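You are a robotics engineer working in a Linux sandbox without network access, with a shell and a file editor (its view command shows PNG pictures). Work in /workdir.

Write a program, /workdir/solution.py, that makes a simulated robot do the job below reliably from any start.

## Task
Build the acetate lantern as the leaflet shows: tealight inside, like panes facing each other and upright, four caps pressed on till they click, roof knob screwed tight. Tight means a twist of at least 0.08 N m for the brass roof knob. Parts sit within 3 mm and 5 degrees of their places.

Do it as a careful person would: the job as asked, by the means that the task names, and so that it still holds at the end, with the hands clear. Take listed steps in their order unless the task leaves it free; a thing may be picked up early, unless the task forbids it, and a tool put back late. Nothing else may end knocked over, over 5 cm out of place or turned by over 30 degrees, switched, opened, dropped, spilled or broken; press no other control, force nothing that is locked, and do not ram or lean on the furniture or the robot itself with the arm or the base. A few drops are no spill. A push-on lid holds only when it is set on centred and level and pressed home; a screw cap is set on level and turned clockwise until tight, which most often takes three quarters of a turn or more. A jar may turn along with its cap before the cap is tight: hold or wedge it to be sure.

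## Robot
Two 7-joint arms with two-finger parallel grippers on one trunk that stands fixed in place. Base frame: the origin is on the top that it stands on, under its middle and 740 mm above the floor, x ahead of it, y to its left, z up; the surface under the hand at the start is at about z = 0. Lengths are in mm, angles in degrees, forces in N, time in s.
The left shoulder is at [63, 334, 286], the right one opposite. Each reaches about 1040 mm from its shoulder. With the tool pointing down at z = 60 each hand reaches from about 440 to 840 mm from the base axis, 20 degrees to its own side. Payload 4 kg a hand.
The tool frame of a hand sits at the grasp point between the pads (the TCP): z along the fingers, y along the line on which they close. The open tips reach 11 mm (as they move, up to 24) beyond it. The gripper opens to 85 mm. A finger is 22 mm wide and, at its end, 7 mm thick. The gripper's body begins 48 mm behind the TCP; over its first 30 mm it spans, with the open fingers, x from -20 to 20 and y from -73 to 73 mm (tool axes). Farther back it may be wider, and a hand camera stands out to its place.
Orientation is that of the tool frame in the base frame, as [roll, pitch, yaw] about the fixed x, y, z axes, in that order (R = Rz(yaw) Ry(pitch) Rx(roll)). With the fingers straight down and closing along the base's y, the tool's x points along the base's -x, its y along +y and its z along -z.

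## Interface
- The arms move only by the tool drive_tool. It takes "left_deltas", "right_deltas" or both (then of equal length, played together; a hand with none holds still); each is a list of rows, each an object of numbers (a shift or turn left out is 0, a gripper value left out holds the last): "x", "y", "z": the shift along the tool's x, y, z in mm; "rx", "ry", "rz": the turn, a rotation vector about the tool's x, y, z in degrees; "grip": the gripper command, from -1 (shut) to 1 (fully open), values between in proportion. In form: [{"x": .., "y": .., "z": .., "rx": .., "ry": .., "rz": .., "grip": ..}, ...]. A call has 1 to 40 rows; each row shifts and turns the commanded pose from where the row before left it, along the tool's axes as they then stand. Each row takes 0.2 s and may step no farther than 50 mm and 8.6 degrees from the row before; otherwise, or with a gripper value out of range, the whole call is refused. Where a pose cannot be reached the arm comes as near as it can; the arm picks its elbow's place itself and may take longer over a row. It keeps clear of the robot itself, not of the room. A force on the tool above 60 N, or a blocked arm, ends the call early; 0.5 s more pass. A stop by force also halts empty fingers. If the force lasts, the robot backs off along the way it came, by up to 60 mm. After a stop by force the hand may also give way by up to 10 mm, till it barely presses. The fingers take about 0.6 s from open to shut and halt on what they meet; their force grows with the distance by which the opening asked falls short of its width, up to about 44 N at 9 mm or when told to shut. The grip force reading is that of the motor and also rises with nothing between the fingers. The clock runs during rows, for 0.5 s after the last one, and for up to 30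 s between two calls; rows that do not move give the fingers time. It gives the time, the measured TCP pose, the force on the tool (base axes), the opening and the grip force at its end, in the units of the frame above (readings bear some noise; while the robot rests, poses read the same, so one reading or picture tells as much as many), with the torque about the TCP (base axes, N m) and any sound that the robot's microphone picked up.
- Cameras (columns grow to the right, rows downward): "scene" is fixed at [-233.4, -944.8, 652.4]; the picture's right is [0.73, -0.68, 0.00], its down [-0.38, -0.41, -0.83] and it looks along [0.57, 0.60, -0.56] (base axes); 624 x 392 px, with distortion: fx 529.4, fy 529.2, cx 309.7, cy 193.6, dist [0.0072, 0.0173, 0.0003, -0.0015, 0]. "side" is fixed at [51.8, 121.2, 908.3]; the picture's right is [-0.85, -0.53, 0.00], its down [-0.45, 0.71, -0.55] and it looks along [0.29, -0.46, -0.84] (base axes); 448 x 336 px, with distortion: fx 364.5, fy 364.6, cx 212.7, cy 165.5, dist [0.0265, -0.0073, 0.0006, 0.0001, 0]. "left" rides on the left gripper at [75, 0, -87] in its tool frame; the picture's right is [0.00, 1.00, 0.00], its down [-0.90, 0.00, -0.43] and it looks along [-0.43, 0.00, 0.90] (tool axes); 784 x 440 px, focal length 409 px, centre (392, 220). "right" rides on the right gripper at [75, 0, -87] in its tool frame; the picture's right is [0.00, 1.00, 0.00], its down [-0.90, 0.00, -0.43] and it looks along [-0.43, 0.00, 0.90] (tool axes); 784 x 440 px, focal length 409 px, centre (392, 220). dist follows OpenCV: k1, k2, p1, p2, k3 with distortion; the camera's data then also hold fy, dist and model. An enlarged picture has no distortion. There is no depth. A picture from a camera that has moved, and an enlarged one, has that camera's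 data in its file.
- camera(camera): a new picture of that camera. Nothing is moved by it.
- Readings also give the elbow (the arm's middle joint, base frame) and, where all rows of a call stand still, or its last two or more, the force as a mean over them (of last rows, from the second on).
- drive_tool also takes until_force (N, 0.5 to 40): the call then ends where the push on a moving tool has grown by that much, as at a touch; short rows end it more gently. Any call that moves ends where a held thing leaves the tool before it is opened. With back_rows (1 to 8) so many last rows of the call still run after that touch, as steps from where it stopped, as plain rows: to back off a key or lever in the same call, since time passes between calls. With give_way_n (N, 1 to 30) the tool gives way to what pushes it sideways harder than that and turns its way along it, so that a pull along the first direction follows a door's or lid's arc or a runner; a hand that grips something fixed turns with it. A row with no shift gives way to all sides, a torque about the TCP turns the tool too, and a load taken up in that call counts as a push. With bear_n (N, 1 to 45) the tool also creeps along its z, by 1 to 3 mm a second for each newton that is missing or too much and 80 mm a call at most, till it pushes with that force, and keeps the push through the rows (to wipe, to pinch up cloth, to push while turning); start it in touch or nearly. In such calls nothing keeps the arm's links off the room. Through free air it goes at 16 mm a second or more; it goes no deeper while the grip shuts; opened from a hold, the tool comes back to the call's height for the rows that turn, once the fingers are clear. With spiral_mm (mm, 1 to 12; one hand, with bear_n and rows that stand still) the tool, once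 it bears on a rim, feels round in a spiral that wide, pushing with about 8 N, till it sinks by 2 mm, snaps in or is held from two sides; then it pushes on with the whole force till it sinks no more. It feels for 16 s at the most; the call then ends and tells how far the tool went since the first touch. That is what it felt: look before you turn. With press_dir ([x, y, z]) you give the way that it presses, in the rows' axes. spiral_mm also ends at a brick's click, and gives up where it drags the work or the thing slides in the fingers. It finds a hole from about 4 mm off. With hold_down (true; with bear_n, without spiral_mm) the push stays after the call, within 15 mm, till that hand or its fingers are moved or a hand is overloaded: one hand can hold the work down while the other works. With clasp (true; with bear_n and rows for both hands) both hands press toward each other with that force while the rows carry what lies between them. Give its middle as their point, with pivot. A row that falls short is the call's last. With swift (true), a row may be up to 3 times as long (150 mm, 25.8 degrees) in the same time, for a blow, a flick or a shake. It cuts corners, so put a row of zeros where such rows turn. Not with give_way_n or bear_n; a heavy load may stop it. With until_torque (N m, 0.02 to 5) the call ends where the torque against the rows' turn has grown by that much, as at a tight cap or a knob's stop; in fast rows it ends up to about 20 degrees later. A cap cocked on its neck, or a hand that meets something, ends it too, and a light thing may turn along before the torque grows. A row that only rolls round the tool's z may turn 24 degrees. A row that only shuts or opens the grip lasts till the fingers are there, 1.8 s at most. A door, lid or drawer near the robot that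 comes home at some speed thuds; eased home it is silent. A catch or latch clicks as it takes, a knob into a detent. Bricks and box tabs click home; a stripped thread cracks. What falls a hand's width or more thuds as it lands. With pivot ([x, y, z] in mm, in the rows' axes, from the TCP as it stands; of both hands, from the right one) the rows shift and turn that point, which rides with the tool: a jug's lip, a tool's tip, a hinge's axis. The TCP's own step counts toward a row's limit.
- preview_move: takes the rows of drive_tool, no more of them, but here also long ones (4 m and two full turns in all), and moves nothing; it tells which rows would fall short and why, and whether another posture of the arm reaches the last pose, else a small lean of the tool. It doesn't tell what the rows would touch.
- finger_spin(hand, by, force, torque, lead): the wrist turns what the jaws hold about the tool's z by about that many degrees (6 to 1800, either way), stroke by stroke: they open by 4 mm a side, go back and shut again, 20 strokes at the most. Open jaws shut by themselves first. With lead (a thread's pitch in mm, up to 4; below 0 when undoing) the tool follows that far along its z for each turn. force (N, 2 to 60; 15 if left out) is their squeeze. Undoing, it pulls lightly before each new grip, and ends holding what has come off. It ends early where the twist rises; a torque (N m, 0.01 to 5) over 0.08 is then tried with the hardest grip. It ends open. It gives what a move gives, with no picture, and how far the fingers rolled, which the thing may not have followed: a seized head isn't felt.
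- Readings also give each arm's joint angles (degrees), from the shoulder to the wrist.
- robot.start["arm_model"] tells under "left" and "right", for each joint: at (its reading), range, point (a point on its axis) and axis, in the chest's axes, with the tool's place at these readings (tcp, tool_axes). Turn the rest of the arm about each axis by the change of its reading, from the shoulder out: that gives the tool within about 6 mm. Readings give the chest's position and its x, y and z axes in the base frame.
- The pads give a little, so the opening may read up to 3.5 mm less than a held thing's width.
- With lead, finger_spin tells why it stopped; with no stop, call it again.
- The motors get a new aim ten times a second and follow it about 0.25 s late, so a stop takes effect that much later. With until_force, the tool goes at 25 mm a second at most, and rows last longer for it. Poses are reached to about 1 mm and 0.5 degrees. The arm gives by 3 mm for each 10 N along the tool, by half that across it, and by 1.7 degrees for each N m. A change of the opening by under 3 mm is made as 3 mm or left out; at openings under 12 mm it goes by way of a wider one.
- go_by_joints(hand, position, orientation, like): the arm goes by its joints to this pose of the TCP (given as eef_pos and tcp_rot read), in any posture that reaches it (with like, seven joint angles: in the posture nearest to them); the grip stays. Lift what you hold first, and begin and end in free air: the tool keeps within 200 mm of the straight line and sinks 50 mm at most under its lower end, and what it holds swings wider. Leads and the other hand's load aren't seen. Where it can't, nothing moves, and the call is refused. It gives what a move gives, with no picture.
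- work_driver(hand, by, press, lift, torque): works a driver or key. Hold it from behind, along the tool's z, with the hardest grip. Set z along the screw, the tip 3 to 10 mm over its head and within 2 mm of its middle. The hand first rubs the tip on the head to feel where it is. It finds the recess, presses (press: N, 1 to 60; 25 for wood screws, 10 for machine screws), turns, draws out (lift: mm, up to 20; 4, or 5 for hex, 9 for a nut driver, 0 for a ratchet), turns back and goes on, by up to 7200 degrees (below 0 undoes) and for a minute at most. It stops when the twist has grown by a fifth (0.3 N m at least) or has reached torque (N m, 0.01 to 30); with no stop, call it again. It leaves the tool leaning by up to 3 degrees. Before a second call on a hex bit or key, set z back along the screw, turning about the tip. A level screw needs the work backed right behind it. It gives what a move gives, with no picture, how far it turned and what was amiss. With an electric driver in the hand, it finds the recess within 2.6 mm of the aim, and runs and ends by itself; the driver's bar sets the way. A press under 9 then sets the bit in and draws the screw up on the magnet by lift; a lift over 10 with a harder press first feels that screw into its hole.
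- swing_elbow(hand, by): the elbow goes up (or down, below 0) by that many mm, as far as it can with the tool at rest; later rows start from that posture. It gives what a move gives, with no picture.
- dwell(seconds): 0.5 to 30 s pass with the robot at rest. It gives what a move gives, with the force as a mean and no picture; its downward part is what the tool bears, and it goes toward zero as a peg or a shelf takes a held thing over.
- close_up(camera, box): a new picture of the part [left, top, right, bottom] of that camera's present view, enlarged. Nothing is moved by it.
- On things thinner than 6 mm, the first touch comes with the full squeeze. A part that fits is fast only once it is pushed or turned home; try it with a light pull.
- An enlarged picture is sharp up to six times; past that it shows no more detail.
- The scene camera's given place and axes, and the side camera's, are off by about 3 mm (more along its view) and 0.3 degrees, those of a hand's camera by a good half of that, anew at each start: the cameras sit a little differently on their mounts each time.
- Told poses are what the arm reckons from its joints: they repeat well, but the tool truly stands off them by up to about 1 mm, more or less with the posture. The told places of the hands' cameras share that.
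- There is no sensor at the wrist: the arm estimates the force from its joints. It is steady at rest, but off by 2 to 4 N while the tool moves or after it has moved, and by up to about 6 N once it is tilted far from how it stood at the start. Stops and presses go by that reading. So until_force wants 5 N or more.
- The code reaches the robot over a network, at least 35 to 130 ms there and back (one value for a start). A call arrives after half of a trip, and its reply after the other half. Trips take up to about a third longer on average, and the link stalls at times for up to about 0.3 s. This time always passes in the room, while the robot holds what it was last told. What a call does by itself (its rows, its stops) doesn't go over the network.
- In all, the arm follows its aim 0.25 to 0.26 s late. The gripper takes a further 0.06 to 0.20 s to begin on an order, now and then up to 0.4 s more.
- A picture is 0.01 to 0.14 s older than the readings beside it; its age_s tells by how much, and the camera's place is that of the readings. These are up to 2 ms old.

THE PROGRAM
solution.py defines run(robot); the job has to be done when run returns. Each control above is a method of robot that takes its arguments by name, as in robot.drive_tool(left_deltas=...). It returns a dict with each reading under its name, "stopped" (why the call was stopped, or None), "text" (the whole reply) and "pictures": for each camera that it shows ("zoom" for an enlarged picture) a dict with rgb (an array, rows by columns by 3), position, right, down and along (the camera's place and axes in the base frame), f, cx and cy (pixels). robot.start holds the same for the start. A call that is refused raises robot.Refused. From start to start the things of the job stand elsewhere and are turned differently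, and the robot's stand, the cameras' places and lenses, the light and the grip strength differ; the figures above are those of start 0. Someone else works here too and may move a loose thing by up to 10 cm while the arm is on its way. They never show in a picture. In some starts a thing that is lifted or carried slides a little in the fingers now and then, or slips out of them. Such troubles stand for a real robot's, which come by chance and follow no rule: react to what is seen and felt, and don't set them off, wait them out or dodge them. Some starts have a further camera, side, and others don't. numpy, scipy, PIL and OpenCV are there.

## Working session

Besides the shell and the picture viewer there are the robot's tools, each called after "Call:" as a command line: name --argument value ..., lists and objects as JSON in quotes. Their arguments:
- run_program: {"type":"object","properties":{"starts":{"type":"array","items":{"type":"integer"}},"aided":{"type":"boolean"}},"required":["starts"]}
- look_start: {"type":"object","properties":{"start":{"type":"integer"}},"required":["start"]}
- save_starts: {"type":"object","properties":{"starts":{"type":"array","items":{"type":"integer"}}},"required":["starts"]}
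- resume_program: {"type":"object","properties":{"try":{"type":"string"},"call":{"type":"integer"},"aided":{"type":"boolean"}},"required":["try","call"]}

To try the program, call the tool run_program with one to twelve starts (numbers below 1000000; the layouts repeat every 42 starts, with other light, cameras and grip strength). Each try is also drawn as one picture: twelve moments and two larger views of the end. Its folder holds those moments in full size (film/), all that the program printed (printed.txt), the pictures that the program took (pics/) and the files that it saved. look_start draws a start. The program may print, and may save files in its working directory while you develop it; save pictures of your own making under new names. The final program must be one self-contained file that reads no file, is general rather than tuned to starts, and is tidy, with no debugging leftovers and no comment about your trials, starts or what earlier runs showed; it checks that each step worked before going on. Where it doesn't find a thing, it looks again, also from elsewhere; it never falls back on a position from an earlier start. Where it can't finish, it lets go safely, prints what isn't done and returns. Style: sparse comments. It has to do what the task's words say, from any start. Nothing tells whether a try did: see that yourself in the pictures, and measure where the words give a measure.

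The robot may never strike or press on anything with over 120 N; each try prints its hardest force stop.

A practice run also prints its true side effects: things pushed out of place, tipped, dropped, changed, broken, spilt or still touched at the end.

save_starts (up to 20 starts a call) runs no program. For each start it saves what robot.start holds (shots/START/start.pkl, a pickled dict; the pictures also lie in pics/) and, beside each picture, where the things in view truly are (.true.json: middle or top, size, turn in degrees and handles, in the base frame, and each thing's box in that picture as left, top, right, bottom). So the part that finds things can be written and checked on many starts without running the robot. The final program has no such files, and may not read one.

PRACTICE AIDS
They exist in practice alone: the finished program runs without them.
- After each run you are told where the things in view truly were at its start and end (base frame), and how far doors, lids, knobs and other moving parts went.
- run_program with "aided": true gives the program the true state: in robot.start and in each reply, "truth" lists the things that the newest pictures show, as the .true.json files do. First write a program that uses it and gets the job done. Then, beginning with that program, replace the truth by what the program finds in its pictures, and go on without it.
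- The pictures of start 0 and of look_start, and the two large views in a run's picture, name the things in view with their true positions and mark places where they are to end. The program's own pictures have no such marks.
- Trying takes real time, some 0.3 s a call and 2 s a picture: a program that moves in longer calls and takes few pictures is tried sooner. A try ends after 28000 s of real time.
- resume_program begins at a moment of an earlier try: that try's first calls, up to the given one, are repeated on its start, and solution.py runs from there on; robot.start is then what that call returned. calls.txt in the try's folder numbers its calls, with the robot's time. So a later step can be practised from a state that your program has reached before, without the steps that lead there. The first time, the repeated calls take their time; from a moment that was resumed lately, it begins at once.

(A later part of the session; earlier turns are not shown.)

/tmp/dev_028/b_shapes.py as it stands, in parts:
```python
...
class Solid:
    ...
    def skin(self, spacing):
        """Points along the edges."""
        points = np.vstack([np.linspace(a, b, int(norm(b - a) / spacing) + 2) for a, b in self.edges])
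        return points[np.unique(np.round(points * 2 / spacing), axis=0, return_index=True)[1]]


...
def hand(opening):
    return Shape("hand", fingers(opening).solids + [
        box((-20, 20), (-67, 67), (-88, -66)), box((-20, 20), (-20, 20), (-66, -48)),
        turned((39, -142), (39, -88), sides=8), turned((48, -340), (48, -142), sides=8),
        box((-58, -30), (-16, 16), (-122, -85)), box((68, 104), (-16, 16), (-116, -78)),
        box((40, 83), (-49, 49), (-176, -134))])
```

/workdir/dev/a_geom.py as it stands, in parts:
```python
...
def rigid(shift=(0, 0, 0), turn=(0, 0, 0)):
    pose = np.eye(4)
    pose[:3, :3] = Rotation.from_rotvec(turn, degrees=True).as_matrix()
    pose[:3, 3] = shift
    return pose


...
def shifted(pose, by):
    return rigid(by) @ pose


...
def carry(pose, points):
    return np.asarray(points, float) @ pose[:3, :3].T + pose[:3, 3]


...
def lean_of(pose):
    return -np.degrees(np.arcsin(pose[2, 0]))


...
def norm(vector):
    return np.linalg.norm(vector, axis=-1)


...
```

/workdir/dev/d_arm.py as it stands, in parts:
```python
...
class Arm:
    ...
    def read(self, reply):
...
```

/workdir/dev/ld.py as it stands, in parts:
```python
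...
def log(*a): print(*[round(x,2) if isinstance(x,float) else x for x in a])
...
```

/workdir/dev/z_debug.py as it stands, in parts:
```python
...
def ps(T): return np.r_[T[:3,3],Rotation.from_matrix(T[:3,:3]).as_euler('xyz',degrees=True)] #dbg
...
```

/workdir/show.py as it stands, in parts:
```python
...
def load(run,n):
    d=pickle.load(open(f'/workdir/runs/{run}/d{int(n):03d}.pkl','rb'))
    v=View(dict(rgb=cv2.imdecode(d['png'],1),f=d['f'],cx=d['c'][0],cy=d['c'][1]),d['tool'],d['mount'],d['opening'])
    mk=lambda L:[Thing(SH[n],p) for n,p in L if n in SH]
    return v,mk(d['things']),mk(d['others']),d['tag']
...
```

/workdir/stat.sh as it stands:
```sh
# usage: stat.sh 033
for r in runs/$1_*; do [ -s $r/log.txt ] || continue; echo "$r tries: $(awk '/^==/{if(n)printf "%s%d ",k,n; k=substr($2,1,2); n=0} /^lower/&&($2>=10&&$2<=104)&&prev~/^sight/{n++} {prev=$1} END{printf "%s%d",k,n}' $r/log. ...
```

```bash
cd /workdir; python3 - <<'E'
import pickle,numpy as np
np.set_printoptions(precision=0,suppress=True,linewidth=170)
for s in range(42):
    d=pickle.load(open(f'shots/{s}/start.pkl','rb'))
    p=d['pictures']
    print(s, np.array(p['scene']['position']), np.array(p['side']['position']) if 'side' in p else None, np.array(d['left_eef_pos']), np.array(d['right_eef_pos']))
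E
sh stat.sh 034; grep -v "^   cand\|^   lantern" runs/034_start68/log.txt | tail -70 | cut -c1-220
```

```text
0 [-233. -945.  652.] [ 52. 121. 908.] [374. -42. 279.] [ 211. -781.  278.]
1 [ 600. -718.  640.] [-103. -458.  858.] [451.  89. 282.] [ 351. -297.  348.]
2 [  34. -327.  832.] [300. 802. 645.] [479. 256. 279.] [ 445. -116.  286.]
3 [-302.  470.  715.] [498. 622. 715.] [542.  43. 286.] [ 468. -402.  328.]
4 [-396. -633. 1044.] [294. 773. 642.] [370.  70. 350.] [ 447. -309.  246.]
5 [ 203. -841.  667.] [-60.  64. 983.] [543. -21. 290.] [ 426. -461.  261.]
6 [-132. -442.  787.] [403. 739. 777.] [434. 151. 350.] [ 473. -268.  312.]
7 [-220.  435. 1030.] [  399. -1048.   739.] [543. -14. 280.] [ 169. -662.  311.]
8 [-93. 129. 926.] [  360. -1190.   724.] [544.  -2. 295.] [ 209. -782.  299.]
9 [ 411. -827.  770.] [-199.  407.  985.] [542.  46. 345.] [ 508. -478.  287.]
10 [ 299. -720.  730.] [ -56.    8. 1062.] [451.  92. 269.] [ 477. -355.  246.]
11 [ 10. 138. 817.] [ 565. -937.  817.] [376. -12. 276.] [ 208. -781.  300.]
12 [  84. -467.  862.] [492. 468. 862.] [542.  37. 342.] [ 413. -354.  316.]
13 [402. 356. 868.] [-64. -90. 986.] [453. -77. 355.] [ 397. -485.  301.]
14 [  409. -1185.  1242.] [ -5. 222. 886.] [539. -67. 321.] [ 210. -781.  308.]
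15 [  279. -1089.   767.] [-382. -668. 1018.] [540.  67. 344.] [ 463. -286.  300.]
16 [ 242. -858.  734.] [-188.  351.  946.] [543.  26. 312.] [ 520. -484.  280.]
17 [-140. -933.  817.] [ -437. -1356.  1361.] [374. -37. 255.] [ 346. -520.  355.]
18 [ -100. -1360.   771.] [ 11. 279. 599.] [452. -84. 328.] [ 388. -583.  310.]
19 [-172. -432.  799.] [484. 590. 753.] [541.  46. 309.] [ 439. -321.  261.]
20 [ 49. 249. 804.] [  219. -1150.   718.] [542. -47. 345.] [ 168. -662.  319.]
21 [  433. -1008.   931.] [-247.  712. 1075.] [536.  89. 266.] [ 464. -390.  258.]
22 [ -92. -400.  906.] [442. 700. 689.] [538.  80. 303.] [ 369. -274.  325.]
23 [388. 534. 923.] [ -90.   86. 1055.] [445. 115. 314.] [ 540. -383.  251.]
24 [-157. -898.  852.] [-33. 177. 852.] [543. -27. 305.] [ 209. -781.  272.]
25 [464. 606. 638.] [-288. -683. 1114.] [542.  29. 351.] [ 462. -424.  276.]
26 [ -1. 217. 780.] [  11. -996.  780.] [538. -77. 308.] [ 414. -628.  263.]
27 [ 118. -567.  827.] [220. 698. 618.] [538.  75. 339.] [ 380. -388.  319.]
28 [ -86. -413.  949.] [-367. -916. 1447.] [363. 104. 350.] [ 463. -286.  266.]
29 [-200. -354.  820.] [262. 822. 604.] [363.  98. 339.] [ 478. -259.  272.]
30 [-108. -996.  706.] [-363.  528.  823.] [373. -50. 352.] [ 417. -585.  295.]
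31 [ 554. -897.  834.] [ -554. -1559.  1021.] [453. -81. 353.] [ 208. -782.  268.]
32 [  -90. -1098.   726.] [ -329. -1656.  1167.] [372. -53. 245.] [ 435. -615.  300.]
33 [ 438. -936.  862.] [ 83. 126. 862.] [372. -58. 347.] [ 210. -781.  293.]
34 [ 467. -738.  657.] [ 108.  -26. 1035.] [451.  88. 306.] [ 534. -380.  250.]
35 [ 331. -713.  839.] [ -14.   84. 1083.] [449.  98. 308.] [ 533. -448.  261.]
36 [ 366. -884.  633.] [  -3. -118. 1097.] [450.  91. 297.] [ 499. -456.  339.]
37 [-10. 388. 661.] [ -246. -1138.   661.] [540. -65. 288.] [ 208. -781.  289.]
38 [  114. -1114.   651.] [-57. 181. 735.] [374. -37. 264.] [ 373. -396.  327.]
39 [ -93. -643. 1168.] [492. 467. 887.] [543.   9. 290.] [ 422. -343.  329.]
40 [-190.  388.  814.] [ -238. -1072.   961.] [540. -60. 297.] [ 439. -611.  275.]
41 [-269. -963.  960.] [382. 899. 874.] [542. -37. 299.] [ 371. -523.  332.]
runs/034_start102 tries: 0 thumbs 0 END ['tealight', 'post 1', 'post 2', 'post 3', 'post 4', 'pane 1', 'pane 3', 'pane 2', 'pane 4', 'top frame', 'cap 1', 'cap 2', 'cap 3', 'cap 4', 'roof', 'knob'] 
runs/034_start105 tries: te1 po1 po1 po2 po1 to1 ca1 ca1 ca1 ca1 ro1 kn1 thumbs 0 END [] asked for 2.00 2 t 1014.60
runs/034_start68 tries: te1 po1 po0 thumbs 0 END ['post 2', 'post 3', 'post 4', 'pane 1', 'pane 3', 'pane 2', 'pane 4', 'top frame', 'cap 1', 'cap 2', 'cap 3', 'cap 4', 'roof', 'knob'] 
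runs/034_start69 tries: te1 po1 po1 po1 po1 to1 ca1 ca1 ca1 ca2 ro1 kn1 thumbs 4 END [] asked for 8.00 2 t 1056.80
runs/034_start70 tries: te3 po1 po1 po1 po1 to1 ca1 ca1 ca1 ca1 ro1 kn1 thumbs 0 END [] asked for 3.00 2 t 977.60
runs/034_start71 tries: te1 po1 po1 po1 po1 to1 ca1 ca1 ca1 ca1 ro1 kn1 thumbs 1 END [] asked for 2.00 2 t 967.90
runs/034_start73 tries: 0 thumbs 0 END ['tealight', 'post 1', 'post 2', 'post 3', 'post 4', 'pane 1', 'pane 3', 'pane 2', 'pane 4', 'top frame', 'cap 1', 'cap 2', 'cap 3', 'cap 4', 'roof', 'knob'] 
runs/034_start74 tries: 0 thumbs 0 END ['tealight', 'post 1', 'post 2', 'post 3', 'post 4', 'pane 1', 'pane 3', 'pane 2', 'pane 4', 'top frame', 'cap 1', 'cap 2', 'cap 3', 'cap 4', 'roof', 'knob'] 
runs/034_start76 tries: te1 po1 po2 po1 po1 to1 ca1 ca1 ca1 ca1 ro1 kn1 thumbs 1 END [] asked for 2.00 2 t 1031.00
runs/034_start94 tries: te1 po1 po1 po1 po1 to1 ca1 ca1 ca1 ca1 ro1 kn1 thumbs 3 END [] asked for 2.00 2 t 1214.60
runs/034_start95 tries: 0 thumbs 0 END ['tealight', 'post 1', 'post 2', 'post 3', 'post 4', 'pane 1', 'pane 3', 'pane 2', 'pane 4', 'top frame', 'cap 1', 'cap 2', 'cap 3', 'cap 4', 'roof', 'knob'] 
runs/034_start98 tries: 0 thumbs 0 END ['tealight', 'post 1', 'post 2', 'post 3', 'post 4', 'pane 1', 'pane 3', 'pane 2', 'pane 4', 'top frame', 'cap 1', 'cap 2', 'cap 3', 'cap 4', 'roof', 'knob'] 
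STOCK missing [] []
state 45.40
== tealight left -15 8.40 [0.00 0.00 1.00] t 31.50
detour 30 7.00
  1 take tealight 0.99 0.83 [0.89 -0.48 -0.87 0.00 -0.00 -0.00] [1.24]
grip 36.70 err [0.10 0.14 0.12 -0.13 0.10 0.10] [0.50 0.70 1.20] t 89.10
  2 lantern base 0.99 [-0.23 -0.53 0.39 -0.00 -0.00 -0.14]
lower 16.50 False [0.98 -0.21 16.52 -0.00 -0.40 0.21] [0.60 -0.60 -0.30]
  3 load tealight 0.91 [0.03 -0.04 -0.01 0.07 0.06 0.00] [0.91] t 99.80
  4 near base 0.91 [-0.33 -0.04 -0.00 0.00 0.00 0.00]
sight [1.03 0.09 16.61 0.07 -0.34 0.11]
lower 10.50 False [0.85 0.01 10.61 0.07 -0.24 0.11] [0.60 -0.90 -0.70]
lower 2.50 False [0.72 -0.04 2.90 -0.12 0.16 -0.34] [0.40 -0.30 0.30]
lower -6 True [0.72 0.02 -0.50 -0.03 0.16 -0.32] [0.00 -1.00 1.10]
  6 lantern base 0.98 [0.36 0.15 -0.21 -0.00 -0.00 0.01]
  8 check tealight 0.98 0.87 [-0.11 -0.73 -0.96] [0.98 0.93 0.93]
state 111.90
== post 2 left -15 11.40 [0.00 0.00 1.00] t 111.90
detour 25 -1.88
  9 take post 0.91 0.50 [0.56 1.30 -0.06 0.00 0.00 0.49] [1.06]
SHORT ['left hand out of reach, approached as far as the arm can: row 6 (row 6: the arm would meet the other arm; short by 4.0 mm and 0.0 degrees)'] [71.00 47.00 -10.40 66.80 -6.50 72.30 113.80]
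STOP out of reach
blocked False [10.54 0.34 -40.49 -0.08 -0.20 0.28] [-0.20 -0.10 1.80] None
TROUBLE the fingers met something on their way down to the post
state 126.50
STOCK missing [] []
state 164.40
== post 3 left -30 11.40 [0.00 0.00 1.00] t 151.30
MISS right [1.69 -4.27 1.20 0.10 -0.30 -0.40] [-43.70 11.50 36.20 78.40 -6.90 92.50 7.40]
MISS left [0.37 -1.41 3.45 0.26 -0.20 -0.11] [93.50 40.90 5.90 78.40 30.10 59.10 -95.10]
  10 take post 0.82 0.59 [-0.20 -0.69 -0.10 0.00 0.00 -0.09] [1.00 1.00]
grip 18.00 err [0.04 -0.04 -0.55 0.01 0.00 -0.01] [0.40 0.50 0.20] t 202.10
detour 10 -27.39
SHORT ['left hand out of reach, approached as far as the arm can: row 8 (row 8: the arm would meet the other arm; short by 12.0 mm and 4.0 degrees)'] [91.70 35.60 0.00 68.90 29.90 63.80 -73.30]
STOP out of reach
TROUBLE the left arm did not get there: out of reach
state 205.70
STOCK missing [] []
state 241.70
  11 lantern base 1.00 [0.04 -0.85 -0.15 0.00 0.00 -0.13]
lower 21.00 False [-0.95 0.16 20.62 0.17 0.50 -0.07] [0.50 0.00 -0.40]
  12 load post 0.84 [-0.15 -0.01 0.43 0.07 0.06 -0.07] [0.84 -0.23 -0.31 -0.32 0.44 0.40 0.29 0.29 0.27] t 277.50
  13 near base 0.97 [-0.57 -0.03 0.00 0.00 -0.00 -0.24]
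sight [-1.24 0.36 21.05 0.15 0.46 0.05]
lower 15.00 False [-1.21 0.71 14.55 0.24 0.56 0.10] [-0.10 0.70 0.70]
lower 7.00 False [-0.04 -0.11 7.02 -0.02 -0.14 -0.35] [0.50 0.30 0.40]
lower -6 True [0.06 -0.12 0.32 -0.02 -0.14 -0.35] [0.50 0.40 0.70]
  15 lantern base 0.99 [0.20 0.09 0.07 -0.00 -0.00 0.29]
  17 check post 0.88 0.78 [0.07 -0.27 0.33] [0.88 0.83 0.70]
state 291.40
== post 3 right 30 11.30 [0.00 0.00 1.00] t 262.90
MISS left [-1.83 -2.37 -0.50 -0.20 0.20 -0.10] [-42.10 10.80 39.00 79.20 -7.00 92.10 8.20]
  18 take post 0.96 0.94 [0.08 -0.03 -0.22 0.00 0.00 0.64] [1.25]
grip 18.00 err [0.27 -0.30 -0.27 0.24 0.10 0.25] [0.00 -1.40 0.60] t 315.20
  19 lantern base 0.00 [-0.00 0.00 -0.60 0.00 0.00 -0.00]
TROUBLE the lantern is not where it was
state 320.10
STOCK missing [] []
state 359.10
  20 lantern base 0.00 [0.00 0.00 -0.00 0.00 0.00 -0.00]
TROUBLE the lantern is not where it was
state 377.40
STOCK missing [] []
state 419.30
  21 lantern base 0.00 [0.00 0.00 -0.00 0.00 0.00 0.00]
TROUBLE the lantern is not where it was
state 435.20
END ['post 2', 'post 3', 'post 4', 'pane 1', 'pane 3', 'pane 2', 'pane 4', 'top frame', 'cap 1', 'cap 2', 'cap 3', 'cap 4', 'roof', 'knob']
```

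```bash
cd /workdir; cat runs/034_start95/log.txt | head -30 | cut -c1-200; ls runs/034_start95 runs/034_start95/pics | head -60; head -20 runs/034_start95/calls.txt | cut -c1-250; python3 - <<'E'
from PIL import Image
import glob
ims=[]
for s in (11,14,18,31,32):
    for c in ('scene','side'):
        f=glob.glob(f'/workdir/shots/{s}/pics/*{c}.png')
        ims.append(Image.open(f[0]).convert('RGB').resize((624,392)))
W=Image.new('RGB',(624*3,392*4))
for i,im in enumerate(ims): W.paste(im,(624*(i%3),392*(i//3)))
W.save('/tmp/m.png')
E
```

```text
STOP stopped in row 4 (left hand): the force on the tool passed its limit at 66 N (the readings are from after the stop); the commanded pose is now the measured one
TROUBLE the left arm did not get there: stopped in row 4 (left hand): the force on the tool passed its limit at 66 N (the readings are from after the stop); the commanded pose is now the measured one
state 32.70
STOP stopped in row 4 (left hand): the force on the tool passed its limit at 89 N (the readings are from after the stop); the commanded pose is now the measured one
TROUBLE the left arm did not get there: stopped in row 4 (left hand): the force on the tool passed its limit at 89 N (the readings are from after the stop); the commanded pose is now the measured one
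state 55.20
STOP stopped in row 4 (left hand): the force on the tool passed its limit at 63 N (the readings are from after the stop); the commanded pose is now the measured one
TROUBLE the left arm did not get there: stopped in row 4 (left hand): the force on the tool passed its limit at 63 N (the readings are from after the stop); the commanded pose is now the measured one
state 78.00
STOP stopped in row 4 (left hand): the force on the tool passed its limit at 71 N (the readings are from after the stop); the commanded pose is now the measured one
TROUBLE the left arm did not get there: stopped in row 4 (left hand): the force on the tool passed its limit at 71 N (the readings are from after the stop); the commanded pose is now the measured one
state 101.30
STOP stopped in row 4 (left hand): the force on the tool passed its limit at 76 N (the readings are from after the stop); the commanded pose is now the measured one
TROUBLE the left arm did not get there: stopped in row 4 (left hand): the force on the tool passed its limit at 76 N (the readings are from after the stop); the commanded pose is now the measured one
state 124.20
STOP stopped in row 2 (left hand): the force on the tool passed its limit at 68 N (the readings are from after the stop); the commanded pose is now the measured one
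END ['tealight', 'post 1', 'post 2', 'post 3', 'post 4', 'pane 1', 'pane 3', 'pane 2', 'pane 4', 'top frame', 'cap 1', 'cap 2', 'cap 3', 'cap 4', 'roof', 'knob']
runs/034_start95:
calls.txt
film
film.png
j00032.7.pkl
j00055.2.pkl
j00078.0.pkl
j00101.3.pkl
j00124.2.pkl
log.txt
pics
printed.txt
solution.py

runs/034_start95/pics:
000_left.json
000_left.png
000_right.json
000_right.png
000_scene.json
000_scene.png
000_side.json
000_side.png
009_left.json
009_left.png
013_left.json
013_left.png
017_left.json
017_left.png
022_left.json
022_left.png
032_left.json
032_left.png
035_left.json
035_left.png
039_left.json
039_left.png
043_left.json
043_left.png
053_left.json
053_left.png
056_left.json
056_left.png
060_left.json
060_left.png
065_left.json
065_left.png
076_left.json
076_left.png
079_left.json
079_left.png
083_left.json
083_left.png
087_left.json
087_left.png
097_left.json
097_left.png
100_left.json
100_left.png
104_left.json
1 1.3 s drive_tool
2 2.5 s drive_tool
3 8.4 s go_by_joints
4 16.3 s go_by_joints
5 17.1 s drive_tool
6 18.2 s dwell
7 18.4 s camera
8 20.4 s drive_tool
9 21.5 s dwell
10 21.7 s camera
11 23.7 s drive_tool
12 25.2 s swing_elbow
13 26.4 s dwell
14 26.5 s camera
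15 28.4 s drive_tool
16 29.8 s swing_elbow
17 30.9 s dwell
18 31.1 s camera
19 32.7 s drive_tool
20 33.8 s dwell
```

View /tmp/m.png

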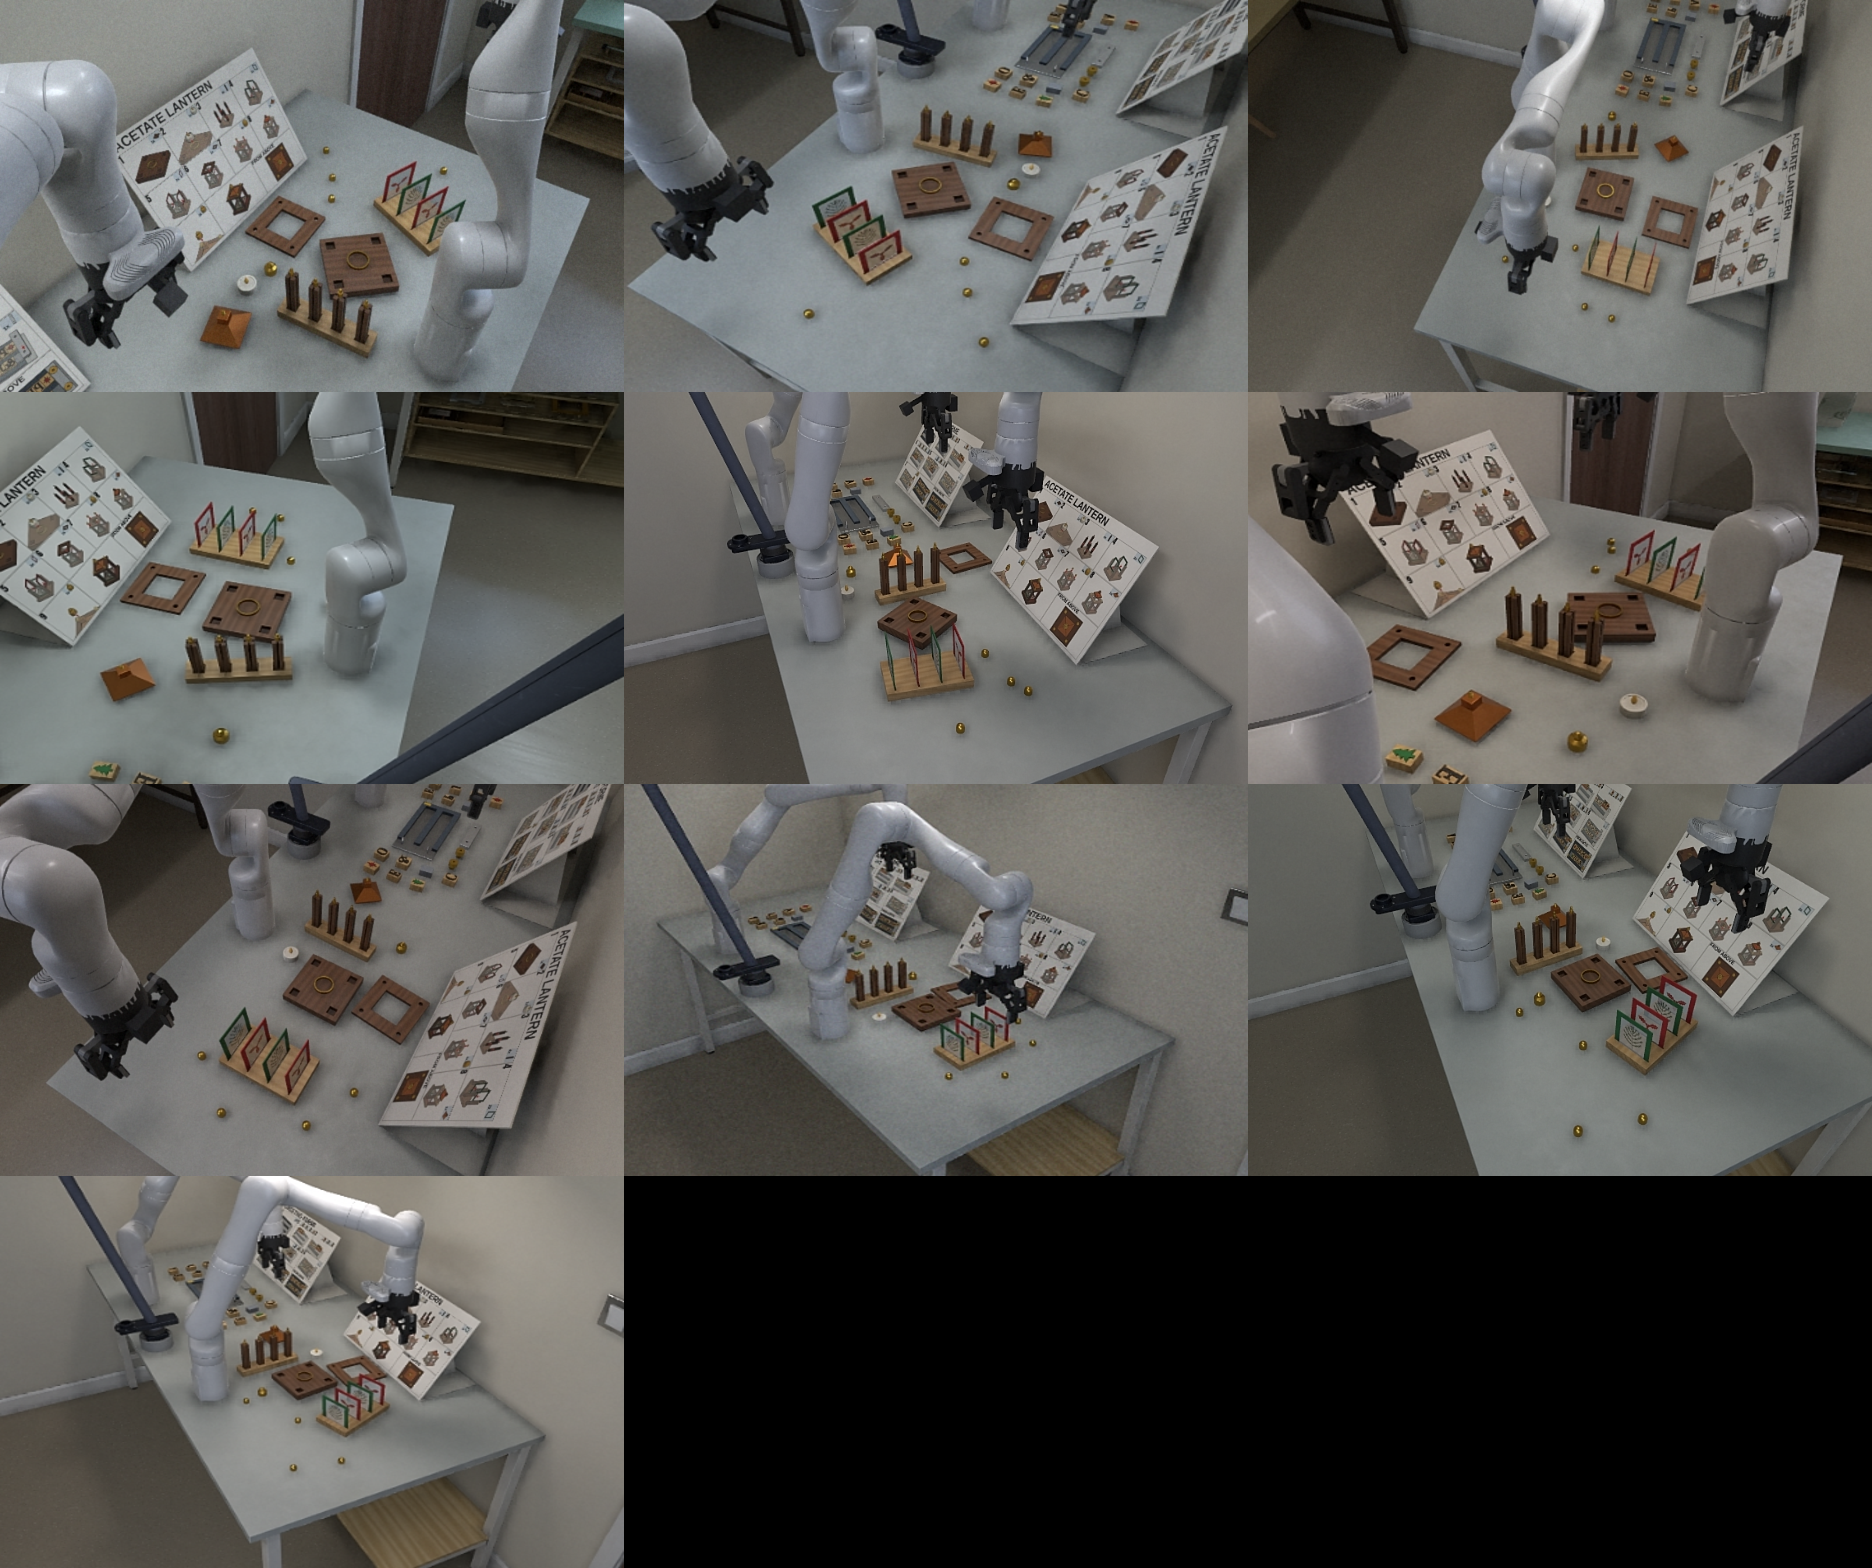

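```bash
cd /workdir; python3 - <<'E'
from PIL import Image
import glob,json
ims=[]
for r in ('034_start95','034_start98','034_start73','034_start74','034_start102','034_start68'):
    fs=sorted(glob.glob(f'/workdir/runs/{r}/pics/*_left.png'))
    f=fs[4]
    print(f,json.load(open(f[:-3]+'json')))
    ims.append(Image.open(f).convert('RGB'))
W=Image.new('RGB',(784*2,440*3))
for i,im in enumerate(ims): W.paste(im,(784*(i%2),440*(i//2)))
W.save('/tmp/m.png')
E
```

```text
/workdir/runs/034_start95/pics/022_left.png {'position': [242.2, 642.8, 519.3], 'right': [0.8651, -0.5016, -0.0019], 'down': [-0.5006, -0.8636, 0.0598], 'along': [-0.0317, -0.0507, -0.9983], 'f': 409.2, 'cx': 392.0, 'cy': 220.0, 'age_s': 0.023}
/workdir/runs/034_start98/pics/022_left.png {'position': [240.3, 641.7, 518.8], 'right': [0.8662, -0.4996, -0.0012], 'down': [-0.4987, -0.8647, 0.0596], 'along': [-0.0308, -0.051, -0.9983], 'f': 409.2, 'cx': 392.0, 'cy': 220.0, 'age_s': 0.045}
/workdir/runs/034_start73/pics/022_left.png {'position': [240.7, 642.2, 519.8], 'right': [0.865, -0.5017, -0.0005], 'down': [-0.5009, -0.8636, 0.0573], 'along': [-0.0291, -0.0494, -0.9983], 'f': 409.2, 'cx': 392.0, 'cy': 220.0, 'age_s': 0.022}
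/workdir/runs/034_start74/pics/022_left.png {'position': [241.5, 643.4, 519.0], 'right': [0.8629, -0.5054, -0.0005], 'down': [-0.5045, -0.8614, 0.0592], 'along': [-0.0303, -0.0508, -0.9982], 'f': 409.2, 'cx': 392.0, 'cy': 220.0, 'age_s': 0.028}
/workdir/runs/034_start102/pics/022_left.png {'position': [241.5, 641.9, 519.8], 'right': [0.8672, -0.498, 0.0011], 'down': [-0.4972, -0.8658, 0.0554], 'along': [-0.0267, -0.0486, -0.9985], 'f': 409.2, 'cx': 392.0, 'cy': 220.0, 'age_s': 0.032}
/workdir/runs/034_start68/pics/022_left.png {'position': [241.3, 642.7, 519.2], 'right': [0.8672, -0.4981, -0.0025], 'down': [-0.497, -0.8656, 0.0605], 'along': [-0.0323, -0.0512, -0.9982], 'f': 409.2, 'cx': 392.0, 'cy': 220.0, 'age_s': 0.033}
```

View /tmp/m.png

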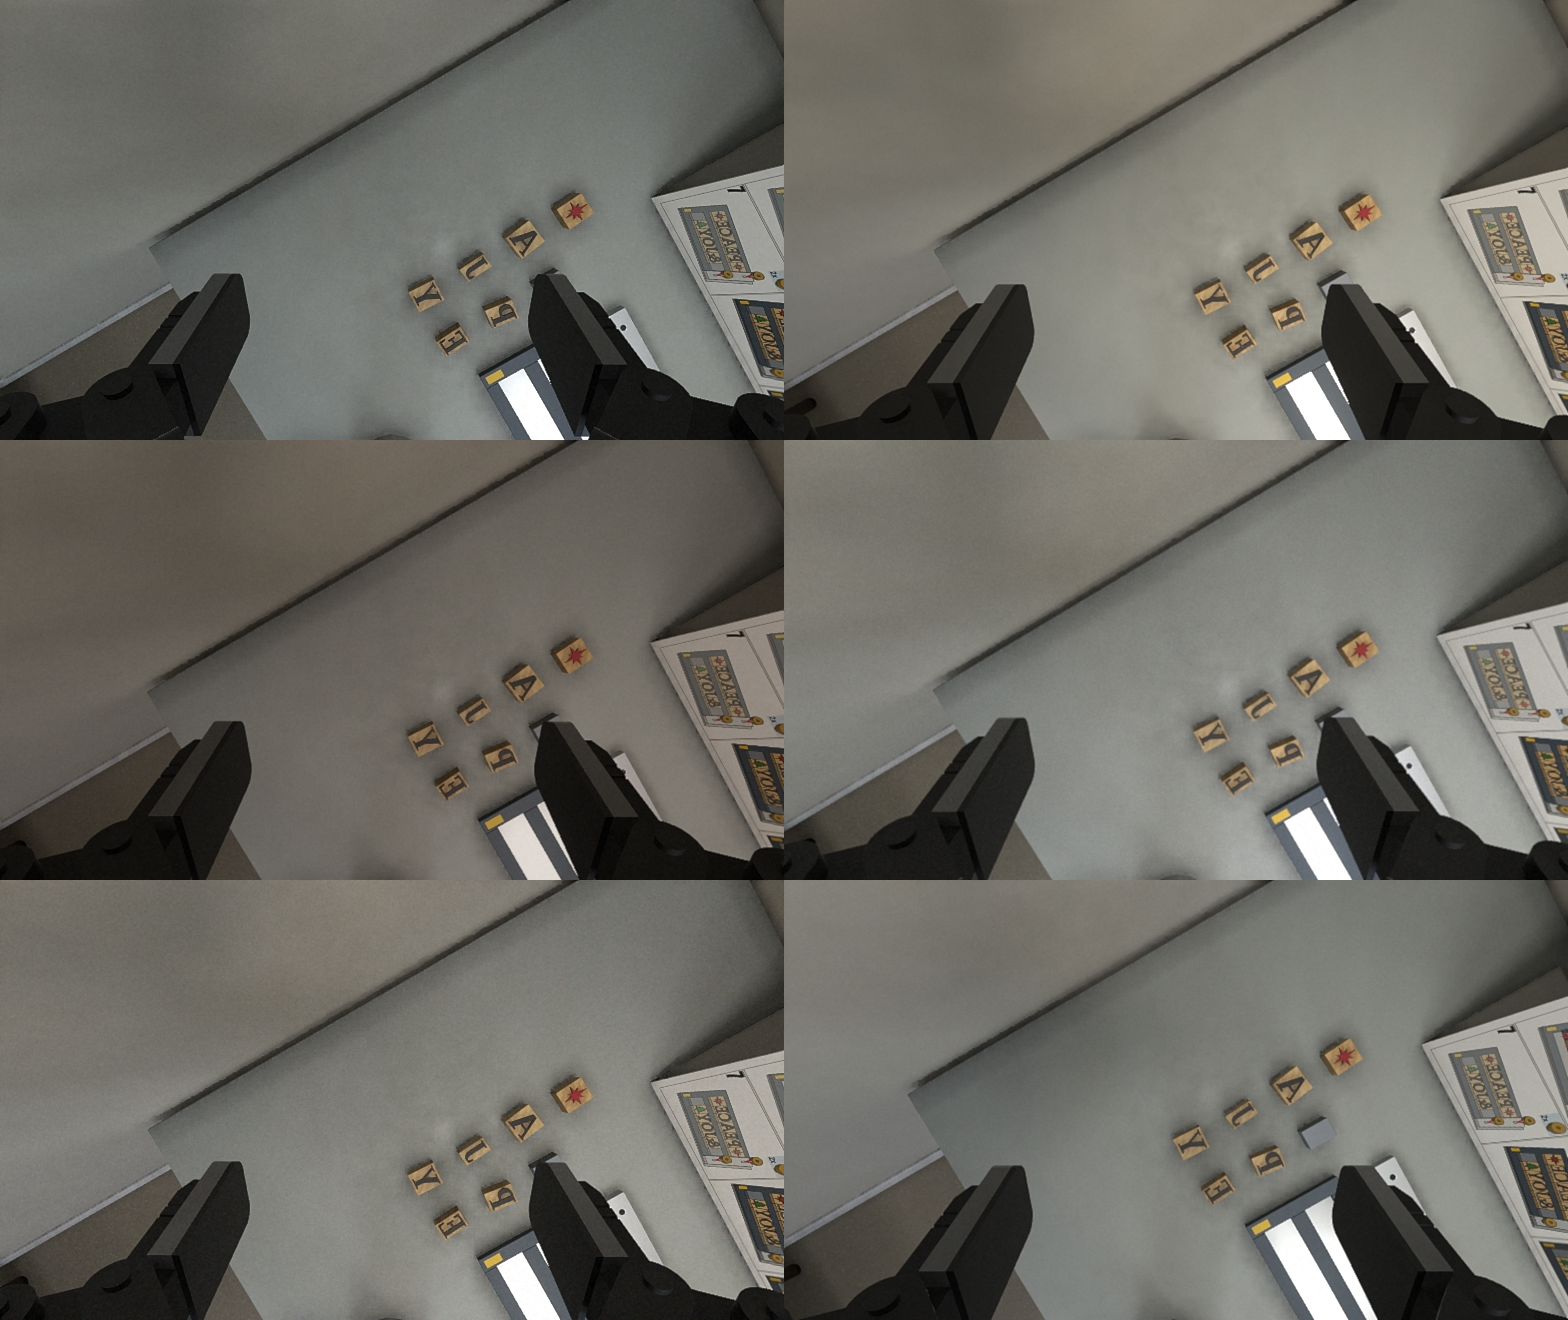

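```bash
cd /workdir; cat dev/ld.py; cat show.py | head -30; python3 show.py 3 0.7 034_start68 9 10 11 18 19 r19; grep -h "SHORT" runs/0[23]*/log.txt | cut -c1-230 | sort | uniq -c | sort -rn | head -30
```

```text
for f in 'a_geom b_shapes c_vision c2_find d_arm f_plan g_job dbg'.split(): exec(open(f'/workdir/dev/{f}.py').read())
os.chdir('/tmp'); exec(open('/workdir/dev/z_debug.py').read()); os.chdir('/workdir')
def log(*a): print(*[round(x,2) if isinstance(x,float) else x for x in a])
def debug(*a): pass
def state(run,k=-1): return load_state(sorted(glob.glob(f'/workdir/runs/{run}/j*.pkl'))[k],None)
def survey_views(run,k=-1):
    d=pickle.load(open(sorted(glob.glob(f'/workdir/runs/{run}/s[0-9]*.pkl'))[k],'rb'))
    return [View(dict(rgb=cv2.imdecode(p,1),f=f,cx=c[0],cy=c[1]),T,M,o,g) for p,f,c,T,M,o,g,L in d['views']],d
import sys
for f in 'a_geom b_shapes c_vision dbg'.split(): exec(open(f'/workdir/dev/{f}.py').read())
SH={s.name:s for s in [v for v in globals().values() if isinstance(v,Shape)]+list(PANES.values())}
def load(run,n):
    d=pickle.load(open(f'/workdir/runs/{run}/d{int(n):03d}.pkl','rb'))
    v=View(dict(rgb=cv2.imdecode(d['png'],1),f=d['f'],cx=d['c'][0],cy=d['c'][1]),d['tool'],d['mount'],d['opening'])
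    mk=lambda L:[Thing(SH[n],p) for n,p in L if n in SH]
    return v,mk(d['things']),mk(d['others']),d['tag']
if __name__=='__main__':
    cols,scale=int(sys.argv[1]),float(sys.argv[2]); ims=[]
    for a in sys.argv[3:]:
        if '_' in a: run=a; continue
        v,T,O,tag=load(run,a.strip('r')); im=draw(v,[] if 'r' in a else T,T+O); cv2.putText(im,f'{run} {a} {tag}',(4,16),0,.55,(0,255,255),1); ims.append(im)
    tile(ims,cols,scale=scale)
      1 SHORT ['left hand out of reach, approached as far as the arm can: row 8 (row 8: the arm would meet the other arm; short by 12.0 mm and 4.0 degrees)'] [91.70 35.60 0.00 68.90 29.90 63.80 -73.30]
      1 SHORT ['left hand out of reach, approached as far as the arm can: row 7 (row 7: joint 6, 7 at its end (1 is at the shoulder); short by 6.0 mm and 0.0 degrees)'] [-25.70 63.30 -120.60 88.50 59.50 117.30 175.50]
      1 SHORT ['left hand out of reach, approached as far as the arm can: row 6 (row 6: the arm would meet the other arm; short by 4.0 mm and 0.0 degrees)'] [71.00 47.00 -10.40 66.80 -6.50 72.30 113.80]
      1 SHORT ['left hand out of reach, approached as far as the arm can: row 38 (row 38: the arm would meet the other arm; short by 6.0 mm and 0.0 degrees)'] [76.10 50.20 -10.00 50.10 7.90 80.30 -64.20]
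      1 SHORT ['left hand out of reach, approached as far as the arm can: row 33 (row 33: the arm would meet the other arm; short by 8.0 mm and 0.0 degrees)'] [74.50 41.20 -15.10 67.10 10.70 73.10 -109.40]
      1 SHORT ['left hand out of reach, approached as far as the arm can: row 33 (row 33: the arm would meet the other arm; short by 8.0 mm and 0.0 degrees)'] [68.40 43.20 -28.10 66.50 19.80 74.90 -115.20]
      1 SHORT ['left hand out of reach, approached as far as the arm can: row 33 (row 33: the arm would meet the other arm; short by 7.0 mm and 0.0 degrees)'] [70.70 42.90 -22.90 66.10 15.80 74.30 -112.40]
      1 SHORT ['left hand out of reach, approached as far as the arm can: row 33 (row 33: the arm would meet the other arm; short by 7.0 mm and 0.0 degrees)'] [66.40 44.50 -32.30 66.20 22.90 75.50 -117.30]
      1 SHORT ['left hand out of reach, approached as far as the arm can: row 33 (row 33: the arm would meet the other arm; short by 7.0 mm and 0.0 degrees)'] [66.00 44.70 -33.90 65.70 23.90 76.30 -118.00]
      1 SHORT ['left hand out of reach, approached as far as the arm can: row 3 (row 3: joint 4, 6 at its end (1 is at the shoulder); short by 45.0 mm and 0.0 degrees)'] [36.00 60.10 -11.20 1.80 10.90 117.70 143.50]
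      1 SHORT ['left hand out of reach, approached as far as the arm can: row 2 (row 2: joint 6 at its end (1 is at the shoulder); short by 8.0 mm and 0.0 degrees)'] [39.00 54.40 -2.50 7.10 2.20 118.30 140.60]
      1 SHORT ['left hand out of reach, approached as far as the arm can: row 2 (row 2: joint 6 at its end (1 is at the shoulder); short by 7.0 mm and 0.0 degrees)'] [38.90 53.80 -1.30 8.00 1.10 117.90 140.90]
      1 SHORT ['left hand out of reach, approached as far as the arm can: row 2 (row 2: joint 6 at its end (1 is at the shoulder); short by 10.0 mm and 0.0 degrees)'] [39.10 54.10 -2.40 8.20 2.10 117.50 140.30]
      1 SHORT ["right hand out of reach, approached as far as the arm can: row 23 (row 23: the arm would meet the robot's body; short by 9.0 mm and 1.0 degrees)"] [99.40 61.90 -44.20 68.40 75.80 115.10 -144.80]
```

View /tmp/m.png

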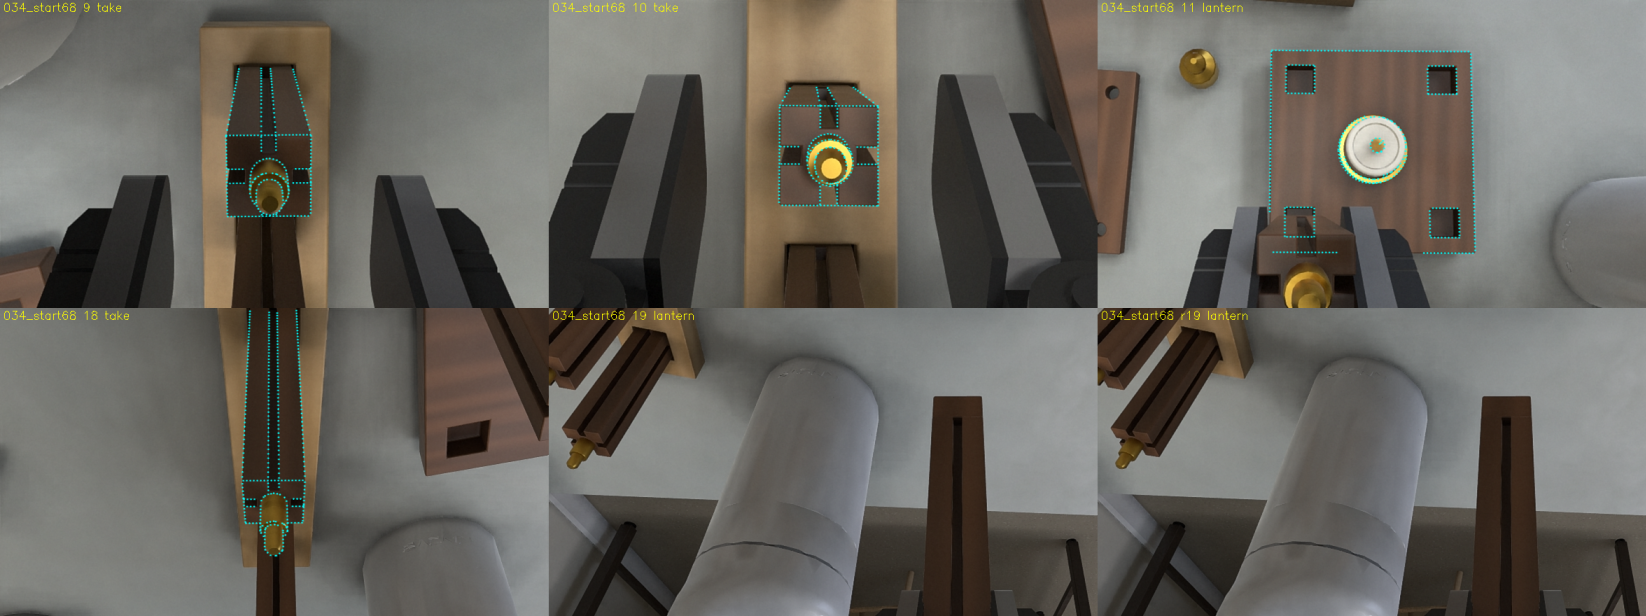

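```bash
cd /workdir; cat > /tmp/t.py <<'E'
exec(open('/workdir/dev/ld.py').read())
import re
def fk(model,chest,q):
    T=np.eye(4); pts=[]
    for p,a,at,qq in zip(model['point'],model['axis'],model['at'],q):
        p=np.array(p); pts.append(carry(T,p)+chest)
        T=T@rigid(p)@rigid(turn=np.array(a)*(qq-at))@rigid(-p)
    tool=np.eye(4); tool[:3,3]=model['tcp']; tool[:3,:3]=np.array(model['tool_axes']).T
    return shifted(T@tool,chest),np.array(pts)
for f in sorted(glob.glob('runs/03*/log.txt')):
    for l in open(f):
        if 'meet the other arm' in l:
            s=int(f.split('start')[1].split('/')[0])
            st=pickle.load(open(f'shots/{s%42}/start.pkl','rb'))
            q=[float(x) for x in l.rsplit('[',1)[1].strip(']\n').split()]
            tool,pts=fk(st['arm_model']['left'],np.array(st['chest position']),q)
            m=st['arm_model']['right']; P=np.array(m['point'])+st['chest position']
            sh=P[0][:2]
            H=carry(tool,hand(32).skin)
            d=norm(H[:,:2]-sh); k=d.argmin()
            print(f.split('/')[1],ps(tool).round(),'lean',round(lean_of(tool)),'wrist',pts[5].round(),'d wrist',norm(pts[5][:2]-sh).round(),'tcp',norm(tool[:2,3]-sh).round(),'nearest',H[k].round(),d[k].round(), 'local',hand(32).skin[k].round())
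print(P, m['axis'], m['at'], m['range'])
E
python3 /tmp/t.py
```

```text
033_start63 [ 139. -237.  205. -180.   -0.   20.] lean 0 wrist [ 139. -238.  514.] d wrist 121.0 tcp 122.0 nearest [  90. -272.  327.] 65.0 local [ -58.   16. -122.]
033_start63 [ 142. -236.  201. -180.   -0.   21.] lean 0 wrist [ 141. -237.  511.] d wrist 123.0 tcp 124.0 nearest [  93. -272.  323.] 67.0 local [ -58.   16. -122.]
033_start63 [ 140. -235.  204. -180.   -0.   20.] lean 0 wrist [ 138. -236.  514.] d wrist 123.0 tcp 124.0 nearest [  90. -270.  326.] 67.0 local [ -58.   16. -122.]
033_start63 [ 139. -235.  203. -180.   -0.   20.] lean 0 wrist [ 138. -235.  512.] d wrist 123.0 tcp 124.0 nearest [  90. -270.  324.] 67.0 local [ -58.   16. -122.]
033_start63 [ 139. -237.  201. -180.    0.   20.] lean 0 wrist [ 141. -239.  510.] d wrist 122.0 tcp 122.0 nearest [  91. -272.  323.] 65.0 local [ -58.   16. -122.]
034_start68 [ 124. -232.  152.  180.  -15.  170.] lean -15 wrist [ 202. -246.  451.] d wrist 165.0 tcp 117.0 nearest [  70. -272.  303.] 59.0 local [  83.  -49. -134.]
034_start68 [ 179. -295.  282.  180.  -30.  -29.] lean -30 wrist [  43. -219.  549.] d wrist 112.0 tcp 124.0 nearest [  92. -323.  348.] 33.0 local [-20.  67. -88.]
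034_start94 [ 170. -290.  194. -180.   -0.  -20.] lean 0 wrist [ 170. -291.  504.] d wrist 116.0 tcp 117.0 nearest [ 110. -286.  316.] 66.0 local [ -58.   16. -122.]
[[  60.  -330.1  157.6]
 [  63.1 -334.5  285.9]
 [ 136.2 -291.7  478.6]
 [ 207.5 -237.9  669.2]
 [ 386.3 -313.7  593.2]
 [ 476.3 -355.   555.6]
 [ 476.7 -354.8  388.2]] [[0.0, 0.0, 1.0], [-0.5686, 0.8226, 0.0], [-0.3305, -0.2284, -0.9158], [0.2799, 0.9029, -0.3262], [-0.8492, 0.3913, 0.3546], [0.4188, 0.9081, 0.0009], [-0.0017, -0.0002, 1.0]] [34.65, 23.69, 54.29, 97.67, -20.47, 69.15, -155.24] [[-175.0, 175.0], [-126.0, 126.0], [-175.0, 175.0], [2.0, 145.0], [-175.0, 175.0], [-117.0, 117.0], [-175.0, 175.0]]
```

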